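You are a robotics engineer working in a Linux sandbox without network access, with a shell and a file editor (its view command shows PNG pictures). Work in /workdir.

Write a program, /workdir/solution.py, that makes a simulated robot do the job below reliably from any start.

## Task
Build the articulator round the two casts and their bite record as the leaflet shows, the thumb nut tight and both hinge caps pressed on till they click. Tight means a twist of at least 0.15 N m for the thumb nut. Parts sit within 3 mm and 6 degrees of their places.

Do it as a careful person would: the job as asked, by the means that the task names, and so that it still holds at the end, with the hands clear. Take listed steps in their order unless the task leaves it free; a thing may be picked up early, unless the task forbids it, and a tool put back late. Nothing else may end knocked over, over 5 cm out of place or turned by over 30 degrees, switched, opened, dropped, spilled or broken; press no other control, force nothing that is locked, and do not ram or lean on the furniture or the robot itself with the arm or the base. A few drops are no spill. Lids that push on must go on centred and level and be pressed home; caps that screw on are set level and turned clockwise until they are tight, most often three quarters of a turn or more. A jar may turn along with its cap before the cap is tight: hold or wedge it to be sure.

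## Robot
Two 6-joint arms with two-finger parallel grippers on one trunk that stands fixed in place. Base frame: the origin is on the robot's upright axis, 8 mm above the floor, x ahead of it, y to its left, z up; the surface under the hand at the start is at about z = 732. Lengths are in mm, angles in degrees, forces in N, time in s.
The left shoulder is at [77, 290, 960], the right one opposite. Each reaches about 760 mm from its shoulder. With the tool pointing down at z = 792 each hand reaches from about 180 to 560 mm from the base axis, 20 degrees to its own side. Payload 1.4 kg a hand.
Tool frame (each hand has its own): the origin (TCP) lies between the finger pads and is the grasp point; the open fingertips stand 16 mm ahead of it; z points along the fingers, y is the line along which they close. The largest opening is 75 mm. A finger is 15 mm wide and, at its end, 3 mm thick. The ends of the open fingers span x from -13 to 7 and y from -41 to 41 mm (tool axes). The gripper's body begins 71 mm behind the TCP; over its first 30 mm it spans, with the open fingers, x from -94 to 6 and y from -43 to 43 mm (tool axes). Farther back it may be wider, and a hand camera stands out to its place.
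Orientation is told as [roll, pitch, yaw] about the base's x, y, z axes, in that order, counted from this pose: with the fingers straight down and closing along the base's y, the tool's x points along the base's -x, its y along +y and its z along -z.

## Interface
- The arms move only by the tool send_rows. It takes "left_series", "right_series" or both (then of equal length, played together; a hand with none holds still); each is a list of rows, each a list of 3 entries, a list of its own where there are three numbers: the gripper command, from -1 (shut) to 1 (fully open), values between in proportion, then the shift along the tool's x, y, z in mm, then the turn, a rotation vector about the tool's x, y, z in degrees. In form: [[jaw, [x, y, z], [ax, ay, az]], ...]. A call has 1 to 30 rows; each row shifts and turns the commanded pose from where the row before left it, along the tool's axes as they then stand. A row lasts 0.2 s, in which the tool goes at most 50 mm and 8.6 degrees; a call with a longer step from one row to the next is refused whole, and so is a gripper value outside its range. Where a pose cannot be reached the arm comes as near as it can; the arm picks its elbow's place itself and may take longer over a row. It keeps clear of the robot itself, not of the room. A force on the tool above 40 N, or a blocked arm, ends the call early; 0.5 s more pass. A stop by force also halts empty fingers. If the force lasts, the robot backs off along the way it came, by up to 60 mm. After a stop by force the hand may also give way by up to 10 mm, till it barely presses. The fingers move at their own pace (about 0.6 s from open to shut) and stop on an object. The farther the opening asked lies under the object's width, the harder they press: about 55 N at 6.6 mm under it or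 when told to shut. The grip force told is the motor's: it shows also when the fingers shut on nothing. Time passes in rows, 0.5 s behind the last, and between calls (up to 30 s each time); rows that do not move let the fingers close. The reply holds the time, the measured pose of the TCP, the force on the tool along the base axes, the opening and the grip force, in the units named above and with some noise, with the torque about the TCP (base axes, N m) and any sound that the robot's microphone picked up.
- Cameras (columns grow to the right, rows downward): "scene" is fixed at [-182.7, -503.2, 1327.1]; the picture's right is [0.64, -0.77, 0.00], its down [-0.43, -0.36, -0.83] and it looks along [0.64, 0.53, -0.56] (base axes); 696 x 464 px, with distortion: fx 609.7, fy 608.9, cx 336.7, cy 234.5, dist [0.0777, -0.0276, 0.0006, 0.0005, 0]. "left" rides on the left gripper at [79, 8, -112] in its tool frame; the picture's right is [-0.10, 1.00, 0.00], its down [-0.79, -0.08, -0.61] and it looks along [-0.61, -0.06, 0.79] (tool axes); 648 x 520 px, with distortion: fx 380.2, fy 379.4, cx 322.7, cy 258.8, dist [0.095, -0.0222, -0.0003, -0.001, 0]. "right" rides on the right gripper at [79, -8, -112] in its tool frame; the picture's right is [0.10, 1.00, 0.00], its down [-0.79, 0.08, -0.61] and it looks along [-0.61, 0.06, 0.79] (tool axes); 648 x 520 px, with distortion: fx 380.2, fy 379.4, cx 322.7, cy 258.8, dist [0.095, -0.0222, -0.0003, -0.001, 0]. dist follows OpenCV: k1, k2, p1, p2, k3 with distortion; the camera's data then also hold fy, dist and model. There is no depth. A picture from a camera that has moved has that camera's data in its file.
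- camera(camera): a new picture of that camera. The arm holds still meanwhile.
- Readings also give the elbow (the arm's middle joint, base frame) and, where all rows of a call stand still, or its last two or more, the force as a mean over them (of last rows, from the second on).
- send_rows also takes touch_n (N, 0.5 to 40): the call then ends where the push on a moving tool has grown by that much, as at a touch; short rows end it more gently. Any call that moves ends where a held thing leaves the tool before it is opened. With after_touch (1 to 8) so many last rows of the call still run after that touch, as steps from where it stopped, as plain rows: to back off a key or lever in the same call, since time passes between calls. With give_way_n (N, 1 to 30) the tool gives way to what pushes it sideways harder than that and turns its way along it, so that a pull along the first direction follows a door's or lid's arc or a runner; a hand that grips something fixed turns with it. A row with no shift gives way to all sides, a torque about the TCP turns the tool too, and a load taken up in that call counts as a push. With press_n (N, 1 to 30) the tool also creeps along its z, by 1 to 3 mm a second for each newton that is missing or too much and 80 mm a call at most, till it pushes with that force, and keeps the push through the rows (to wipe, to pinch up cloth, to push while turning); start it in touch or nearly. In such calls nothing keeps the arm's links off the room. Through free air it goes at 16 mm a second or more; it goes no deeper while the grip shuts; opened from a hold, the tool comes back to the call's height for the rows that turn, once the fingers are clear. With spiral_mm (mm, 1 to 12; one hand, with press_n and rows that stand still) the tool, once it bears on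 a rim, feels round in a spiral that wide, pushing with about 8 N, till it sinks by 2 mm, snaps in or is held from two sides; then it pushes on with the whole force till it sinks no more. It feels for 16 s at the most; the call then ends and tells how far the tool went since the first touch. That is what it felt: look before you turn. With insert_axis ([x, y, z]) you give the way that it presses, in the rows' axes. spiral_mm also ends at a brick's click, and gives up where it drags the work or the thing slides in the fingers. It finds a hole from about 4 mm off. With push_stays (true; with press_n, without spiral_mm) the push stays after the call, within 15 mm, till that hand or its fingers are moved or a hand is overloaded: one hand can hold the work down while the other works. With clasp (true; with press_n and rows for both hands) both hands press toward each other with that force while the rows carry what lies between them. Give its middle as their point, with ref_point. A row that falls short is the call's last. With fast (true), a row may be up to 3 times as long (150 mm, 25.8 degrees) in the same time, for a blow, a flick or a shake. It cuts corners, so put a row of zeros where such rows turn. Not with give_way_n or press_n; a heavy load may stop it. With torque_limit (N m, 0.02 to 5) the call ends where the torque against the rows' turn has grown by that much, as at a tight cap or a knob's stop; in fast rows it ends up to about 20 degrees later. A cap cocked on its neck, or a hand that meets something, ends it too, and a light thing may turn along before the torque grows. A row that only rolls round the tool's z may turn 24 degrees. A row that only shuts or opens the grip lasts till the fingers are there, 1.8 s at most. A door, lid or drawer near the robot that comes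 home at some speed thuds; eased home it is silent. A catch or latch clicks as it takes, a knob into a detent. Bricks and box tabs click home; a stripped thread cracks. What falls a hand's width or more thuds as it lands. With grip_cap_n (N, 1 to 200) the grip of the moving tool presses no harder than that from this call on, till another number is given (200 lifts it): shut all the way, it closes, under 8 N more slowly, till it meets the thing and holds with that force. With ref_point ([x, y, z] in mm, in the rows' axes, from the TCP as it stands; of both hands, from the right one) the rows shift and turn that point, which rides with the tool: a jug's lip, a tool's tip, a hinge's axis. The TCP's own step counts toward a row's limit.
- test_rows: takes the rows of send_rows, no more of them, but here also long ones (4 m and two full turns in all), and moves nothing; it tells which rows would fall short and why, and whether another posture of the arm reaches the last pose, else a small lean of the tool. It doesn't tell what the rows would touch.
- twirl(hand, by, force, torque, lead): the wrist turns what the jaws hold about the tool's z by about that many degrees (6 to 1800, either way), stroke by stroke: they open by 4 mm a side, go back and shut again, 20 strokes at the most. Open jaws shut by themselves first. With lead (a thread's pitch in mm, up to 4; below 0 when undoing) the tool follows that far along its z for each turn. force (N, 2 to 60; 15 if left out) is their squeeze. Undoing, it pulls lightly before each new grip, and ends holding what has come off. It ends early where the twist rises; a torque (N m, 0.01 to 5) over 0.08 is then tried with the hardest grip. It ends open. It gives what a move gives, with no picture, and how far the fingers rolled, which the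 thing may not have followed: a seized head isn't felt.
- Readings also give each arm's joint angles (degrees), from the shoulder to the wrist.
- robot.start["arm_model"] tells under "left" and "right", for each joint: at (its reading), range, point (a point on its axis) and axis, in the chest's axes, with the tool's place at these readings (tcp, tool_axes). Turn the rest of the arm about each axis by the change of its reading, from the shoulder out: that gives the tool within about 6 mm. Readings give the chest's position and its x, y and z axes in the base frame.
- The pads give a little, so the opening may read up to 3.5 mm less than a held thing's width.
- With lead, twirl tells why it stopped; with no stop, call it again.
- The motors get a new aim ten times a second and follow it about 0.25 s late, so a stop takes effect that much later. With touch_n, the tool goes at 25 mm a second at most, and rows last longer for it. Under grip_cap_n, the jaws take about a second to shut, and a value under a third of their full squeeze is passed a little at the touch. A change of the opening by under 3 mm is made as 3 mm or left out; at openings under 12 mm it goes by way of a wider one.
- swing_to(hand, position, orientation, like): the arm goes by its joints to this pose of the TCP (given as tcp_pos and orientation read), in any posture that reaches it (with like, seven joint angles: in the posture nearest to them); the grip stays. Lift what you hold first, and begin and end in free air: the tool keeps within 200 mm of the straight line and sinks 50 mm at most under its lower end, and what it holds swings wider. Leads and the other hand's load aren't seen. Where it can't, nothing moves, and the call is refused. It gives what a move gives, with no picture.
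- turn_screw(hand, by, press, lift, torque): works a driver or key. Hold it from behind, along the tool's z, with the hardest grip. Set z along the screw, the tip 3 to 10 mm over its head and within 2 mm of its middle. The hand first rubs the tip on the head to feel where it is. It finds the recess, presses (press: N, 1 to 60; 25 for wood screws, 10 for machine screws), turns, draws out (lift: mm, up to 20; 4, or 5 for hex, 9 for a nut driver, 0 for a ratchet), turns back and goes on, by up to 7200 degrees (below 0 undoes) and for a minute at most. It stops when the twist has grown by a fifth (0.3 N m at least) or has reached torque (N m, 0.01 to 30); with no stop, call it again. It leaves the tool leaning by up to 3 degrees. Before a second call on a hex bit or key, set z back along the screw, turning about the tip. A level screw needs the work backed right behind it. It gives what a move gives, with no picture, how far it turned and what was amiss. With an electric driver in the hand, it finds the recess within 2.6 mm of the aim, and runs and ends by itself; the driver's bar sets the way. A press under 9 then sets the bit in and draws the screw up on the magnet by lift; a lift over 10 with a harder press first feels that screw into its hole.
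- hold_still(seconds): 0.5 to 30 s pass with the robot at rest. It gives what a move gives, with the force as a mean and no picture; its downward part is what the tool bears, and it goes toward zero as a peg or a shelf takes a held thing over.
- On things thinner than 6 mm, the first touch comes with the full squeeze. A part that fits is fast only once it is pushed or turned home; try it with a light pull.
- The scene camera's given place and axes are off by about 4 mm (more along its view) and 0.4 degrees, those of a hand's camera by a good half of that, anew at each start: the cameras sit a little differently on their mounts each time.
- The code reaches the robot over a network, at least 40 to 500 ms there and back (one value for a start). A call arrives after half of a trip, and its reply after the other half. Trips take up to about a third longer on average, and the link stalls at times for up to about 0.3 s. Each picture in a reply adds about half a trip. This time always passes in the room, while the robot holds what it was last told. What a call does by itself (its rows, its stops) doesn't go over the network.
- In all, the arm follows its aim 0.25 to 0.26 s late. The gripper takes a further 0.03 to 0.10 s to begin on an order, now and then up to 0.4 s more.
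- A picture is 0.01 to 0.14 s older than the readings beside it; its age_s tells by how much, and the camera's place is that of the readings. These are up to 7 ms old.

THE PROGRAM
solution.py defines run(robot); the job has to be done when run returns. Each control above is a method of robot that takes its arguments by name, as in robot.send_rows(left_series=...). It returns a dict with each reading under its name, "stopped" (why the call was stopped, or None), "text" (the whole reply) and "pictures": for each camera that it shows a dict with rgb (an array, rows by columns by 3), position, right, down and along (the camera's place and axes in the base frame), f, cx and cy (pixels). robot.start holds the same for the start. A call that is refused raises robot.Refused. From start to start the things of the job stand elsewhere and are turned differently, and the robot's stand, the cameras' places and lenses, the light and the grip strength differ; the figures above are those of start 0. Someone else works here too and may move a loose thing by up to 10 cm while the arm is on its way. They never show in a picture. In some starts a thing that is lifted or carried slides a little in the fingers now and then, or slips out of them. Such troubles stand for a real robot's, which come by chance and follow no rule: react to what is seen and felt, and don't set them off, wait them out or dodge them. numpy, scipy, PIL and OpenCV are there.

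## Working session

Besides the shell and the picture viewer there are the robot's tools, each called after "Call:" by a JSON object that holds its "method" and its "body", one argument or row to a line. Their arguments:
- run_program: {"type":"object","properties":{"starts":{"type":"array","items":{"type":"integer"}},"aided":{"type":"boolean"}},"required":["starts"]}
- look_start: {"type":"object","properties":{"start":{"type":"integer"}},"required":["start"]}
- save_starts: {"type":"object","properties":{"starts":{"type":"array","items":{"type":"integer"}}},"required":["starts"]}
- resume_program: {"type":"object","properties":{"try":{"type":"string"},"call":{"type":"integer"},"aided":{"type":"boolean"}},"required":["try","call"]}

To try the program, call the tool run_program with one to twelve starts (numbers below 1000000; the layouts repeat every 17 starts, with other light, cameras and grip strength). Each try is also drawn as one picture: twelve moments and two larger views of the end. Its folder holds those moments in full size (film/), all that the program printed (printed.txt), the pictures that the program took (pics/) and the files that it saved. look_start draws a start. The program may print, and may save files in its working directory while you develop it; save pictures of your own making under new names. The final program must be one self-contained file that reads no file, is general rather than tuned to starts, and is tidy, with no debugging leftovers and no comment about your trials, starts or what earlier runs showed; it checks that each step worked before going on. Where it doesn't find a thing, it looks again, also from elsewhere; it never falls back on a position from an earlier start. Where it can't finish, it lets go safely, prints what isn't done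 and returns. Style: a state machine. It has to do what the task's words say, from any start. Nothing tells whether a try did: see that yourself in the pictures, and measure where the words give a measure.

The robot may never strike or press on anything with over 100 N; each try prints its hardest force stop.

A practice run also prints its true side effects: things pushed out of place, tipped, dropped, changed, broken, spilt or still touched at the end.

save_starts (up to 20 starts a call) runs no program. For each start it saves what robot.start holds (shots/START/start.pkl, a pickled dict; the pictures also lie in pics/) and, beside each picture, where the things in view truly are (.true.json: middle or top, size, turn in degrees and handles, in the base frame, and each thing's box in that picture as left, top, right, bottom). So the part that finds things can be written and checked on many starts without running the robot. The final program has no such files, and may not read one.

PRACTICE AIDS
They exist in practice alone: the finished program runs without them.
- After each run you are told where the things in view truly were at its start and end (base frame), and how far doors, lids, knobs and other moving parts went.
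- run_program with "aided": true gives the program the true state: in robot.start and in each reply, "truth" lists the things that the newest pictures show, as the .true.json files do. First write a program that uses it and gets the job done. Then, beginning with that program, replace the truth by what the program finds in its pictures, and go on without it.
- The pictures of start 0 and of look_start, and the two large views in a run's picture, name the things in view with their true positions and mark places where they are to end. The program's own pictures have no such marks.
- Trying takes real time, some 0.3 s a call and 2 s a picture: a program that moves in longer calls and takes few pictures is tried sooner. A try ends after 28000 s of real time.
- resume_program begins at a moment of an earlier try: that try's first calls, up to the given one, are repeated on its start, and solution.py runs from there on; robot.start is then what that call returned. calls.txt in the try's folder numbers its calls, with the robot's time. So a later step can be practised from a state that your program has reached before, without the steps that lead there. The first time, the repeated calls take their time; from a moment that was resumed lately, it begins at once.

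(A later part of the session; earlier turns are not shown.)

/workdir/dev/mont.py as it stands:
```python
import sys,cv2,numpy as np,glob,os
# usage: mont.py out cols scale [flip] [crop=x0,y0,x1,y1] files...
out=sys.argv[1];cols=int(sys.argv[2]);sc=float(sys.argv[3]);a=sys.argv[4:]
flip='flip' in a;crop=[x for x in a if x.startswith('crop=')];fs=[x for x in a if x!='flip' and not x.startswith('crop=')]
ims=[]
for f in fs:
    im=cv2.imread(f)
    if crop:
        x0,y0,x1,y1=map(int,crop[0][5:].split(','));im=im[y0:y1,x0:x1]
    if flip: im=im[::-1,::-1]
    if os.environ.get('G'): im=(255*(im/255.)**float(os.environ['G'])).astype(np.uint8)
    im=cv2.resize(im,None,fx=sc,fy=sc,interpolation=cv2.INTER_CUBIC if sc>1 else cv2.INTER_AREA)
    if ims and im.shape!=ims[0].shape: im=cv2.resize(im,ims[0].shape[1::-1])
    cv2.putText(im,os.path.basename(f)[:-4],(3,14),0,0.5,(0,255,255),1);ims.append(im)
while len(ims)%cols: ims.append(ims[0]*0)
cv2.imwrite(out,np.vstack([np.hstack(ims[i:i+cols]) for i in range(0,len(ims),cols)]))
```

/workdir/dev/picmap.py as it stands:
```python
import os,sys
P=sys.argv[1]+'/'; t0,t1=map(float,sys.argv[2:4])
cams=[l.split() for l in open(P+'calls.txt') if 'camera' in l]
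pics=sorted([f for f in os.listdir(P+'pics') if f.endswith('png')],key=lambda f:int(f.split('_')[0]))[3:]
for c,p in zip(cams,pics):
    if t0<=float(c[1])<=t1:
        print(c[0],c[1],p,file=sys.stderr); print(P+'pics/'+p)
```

View /tmp/m.png

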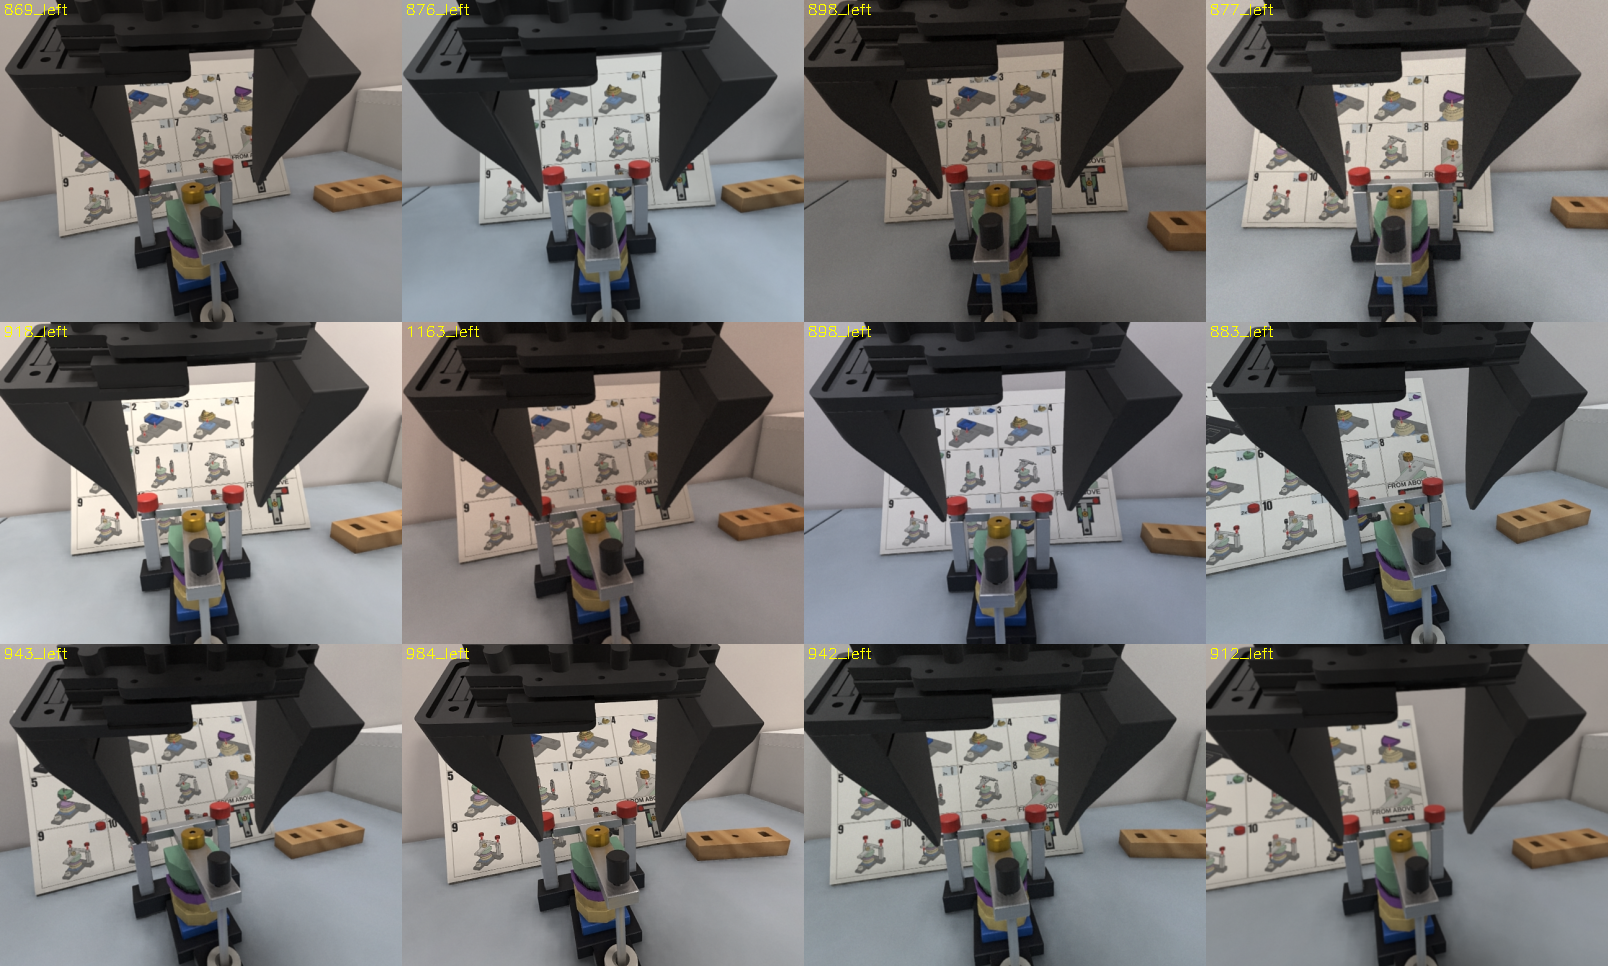

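View /workdir/runs/065_start8004/film.png

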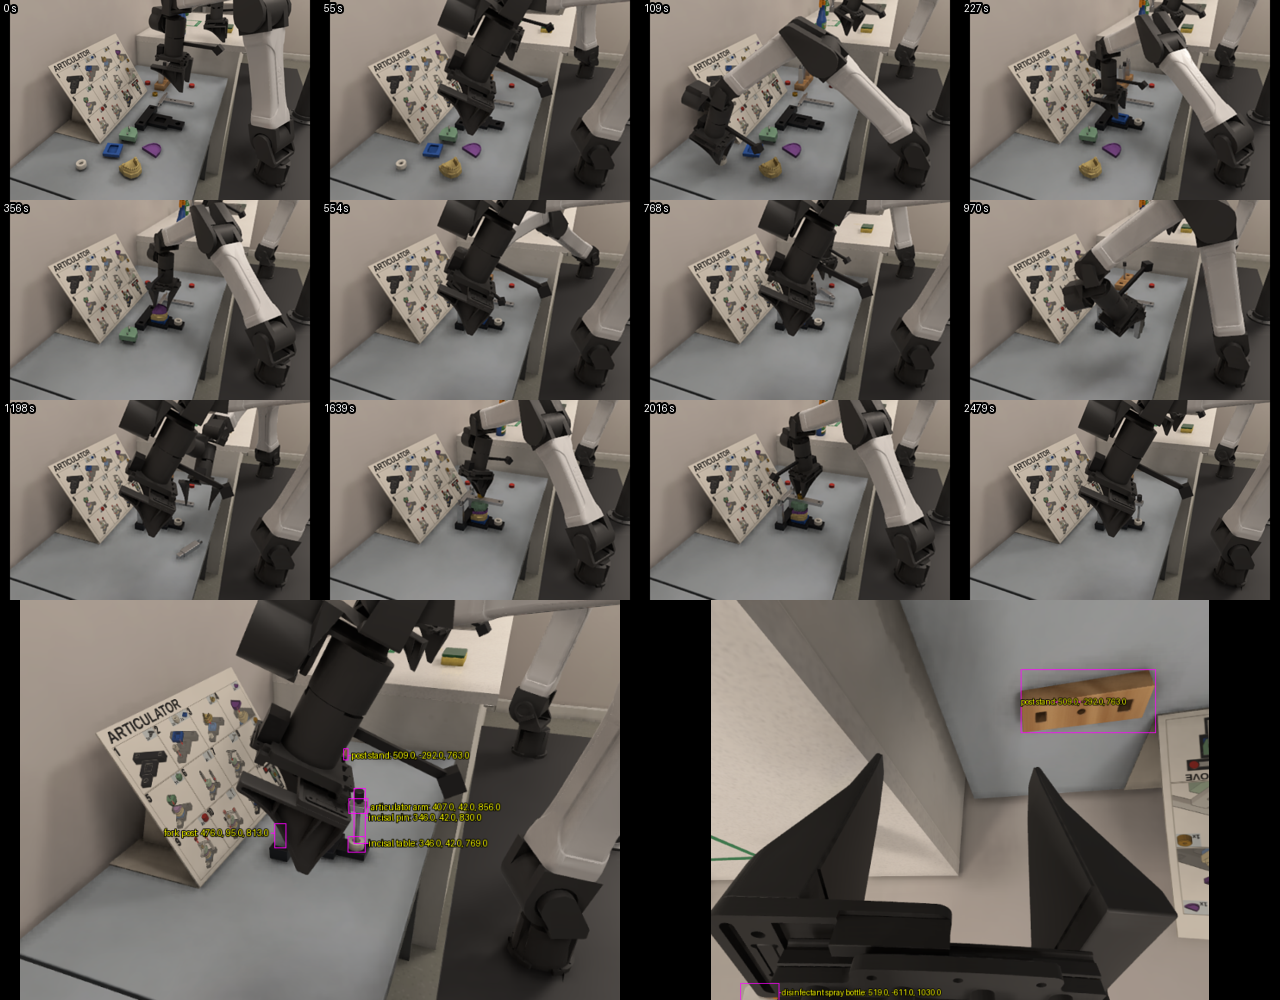

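View /workdir/runs/065_start8005/film.png

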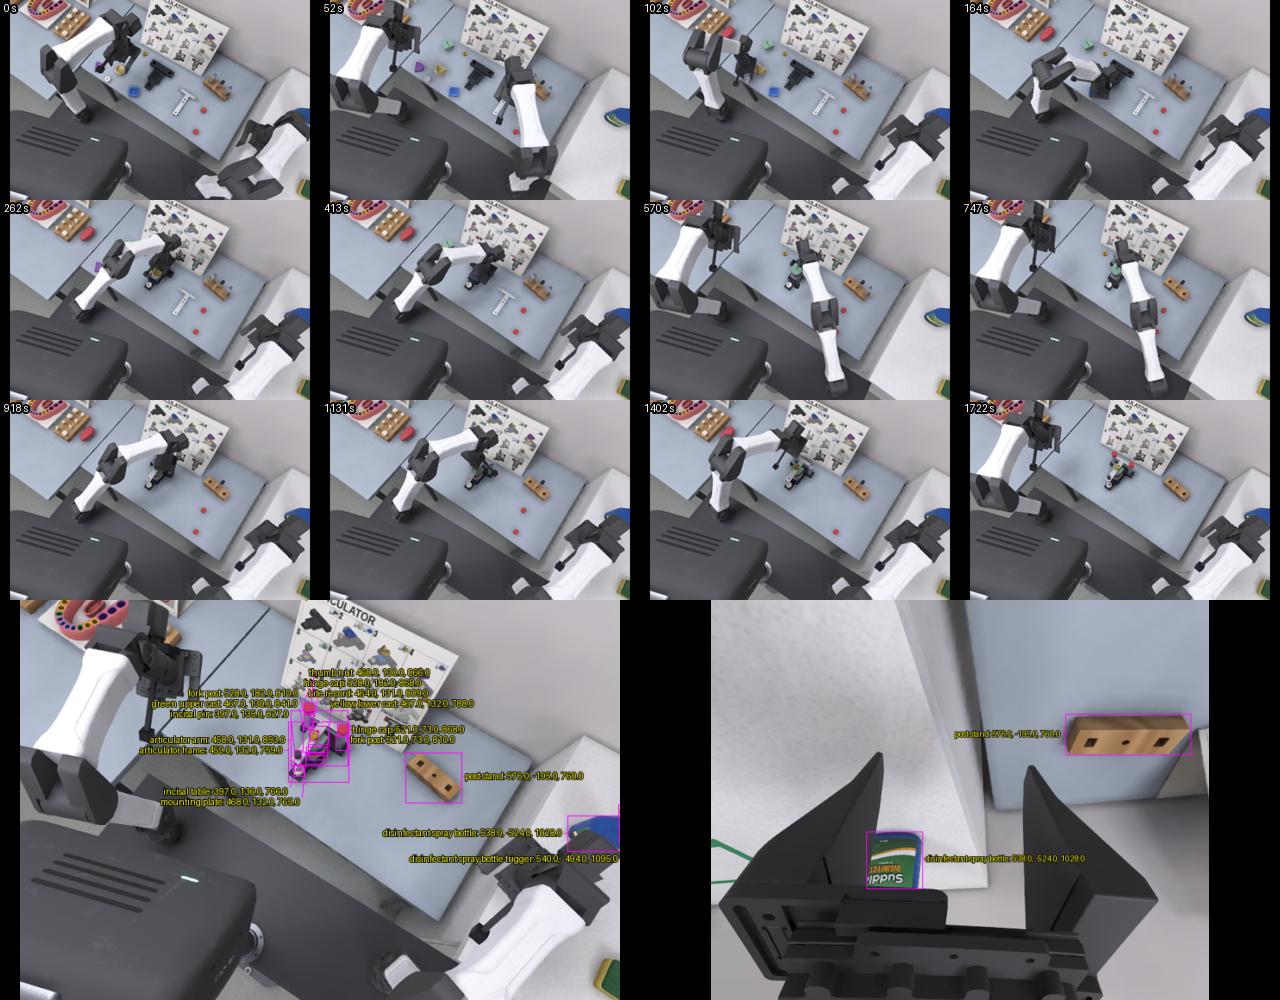

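```bash
cd /workdir && md5sum solution.py runs/065_start8016/solution.py && grep -n -i "truth\|pickle\|imwrite\|imread\|debug\|TODO\|[^_]open(" solution.py; sed -n 1,32p solution.py; python3 dev/picmap.py runs/064_start7001 0 1 >/dev/null 2>&1; python3 dev/picmap.py runs/065_start8004 520 1420 2>/tmp/t.txt >/tmp/l.txt; wc -l /tmp/l.txt; python3 dev/mont.py /tmp/m.png 10 0.3 flip $(awk 'NR%2==0' /tmp/l.txt)
```

```text
46c3f374b125aea873f6a89d4f5dbca9  solution.py
46c3f374b125aea873f6a89d4f5dbca9  runs/065_start8016/solution.py
"""Builds the articulator in the leaflet's order, with the thumb nut tight and both hinge caps clicked on.

The edges of each part's shape are fitted to the pictures of the hands' cameras. One filter joins these fits into
the poses of all things and the errors of both arms, and a planner picks the hand, the grasp and the way from them.
The state machine is the class Job at the end of the file:

    prepare > survey > choose > ... > inspect > finish
    each part:  choose > look_ahead > plan > approach > grip > lift > carry > bring > insert > true_up > release > verify
    thumb nut:  choose > reach_nut > grip_nut > straighten_cast > tighten > open_nut > grip_nut ... > centre_arm
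    hinge caps: choose > press > check_cap
    no grasp:   plan > make_room > draw or clear_away
    setbacks:   recover > carry or turn_back while the part is held, else look_again > choose > search
"""

import collections
import contextlib
import functools
import itertools
import re
from dataclasses import dataclass, replace

import cv2
import numpy as np
from scipy.spatial import ConvexHull
from scipy.spatial.distance import cdist
from scipy.spatial.transform import Rotation

# ---------------------------------------------------------------------------
# Poses are 4 x 4 matrices in mm; angles are in degrees, twists in mm and rad
# ---------------------------------------------------------------------------

UP = np.array([0.0, 0.0, 1.0])
90 /tmp/l.txt
```

View /tmp/m.png

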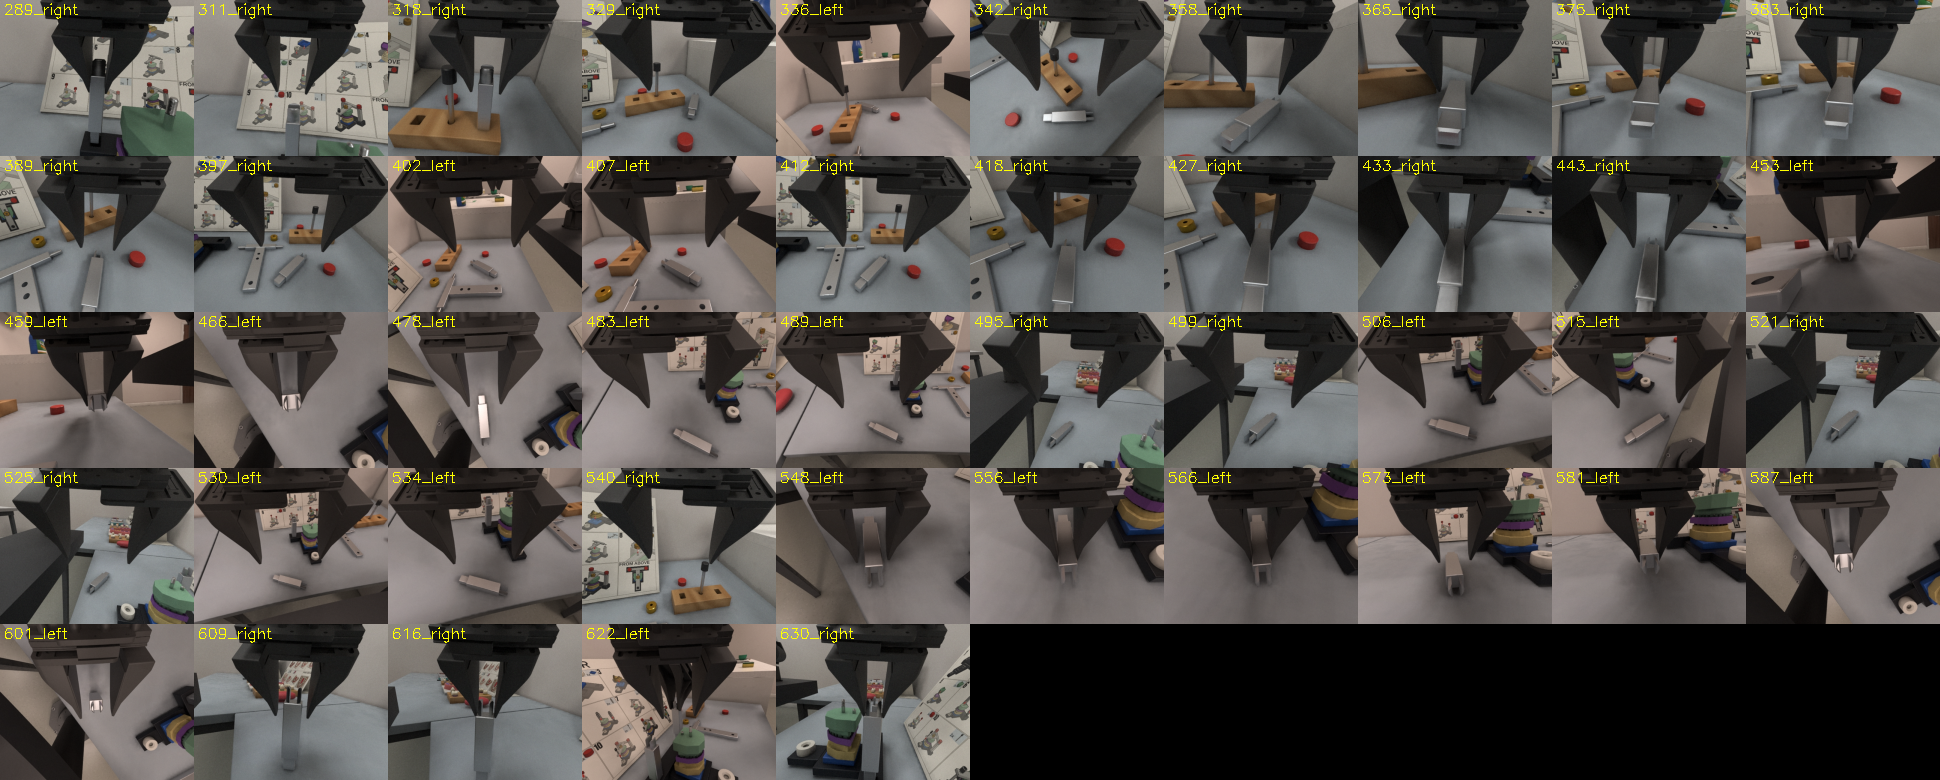

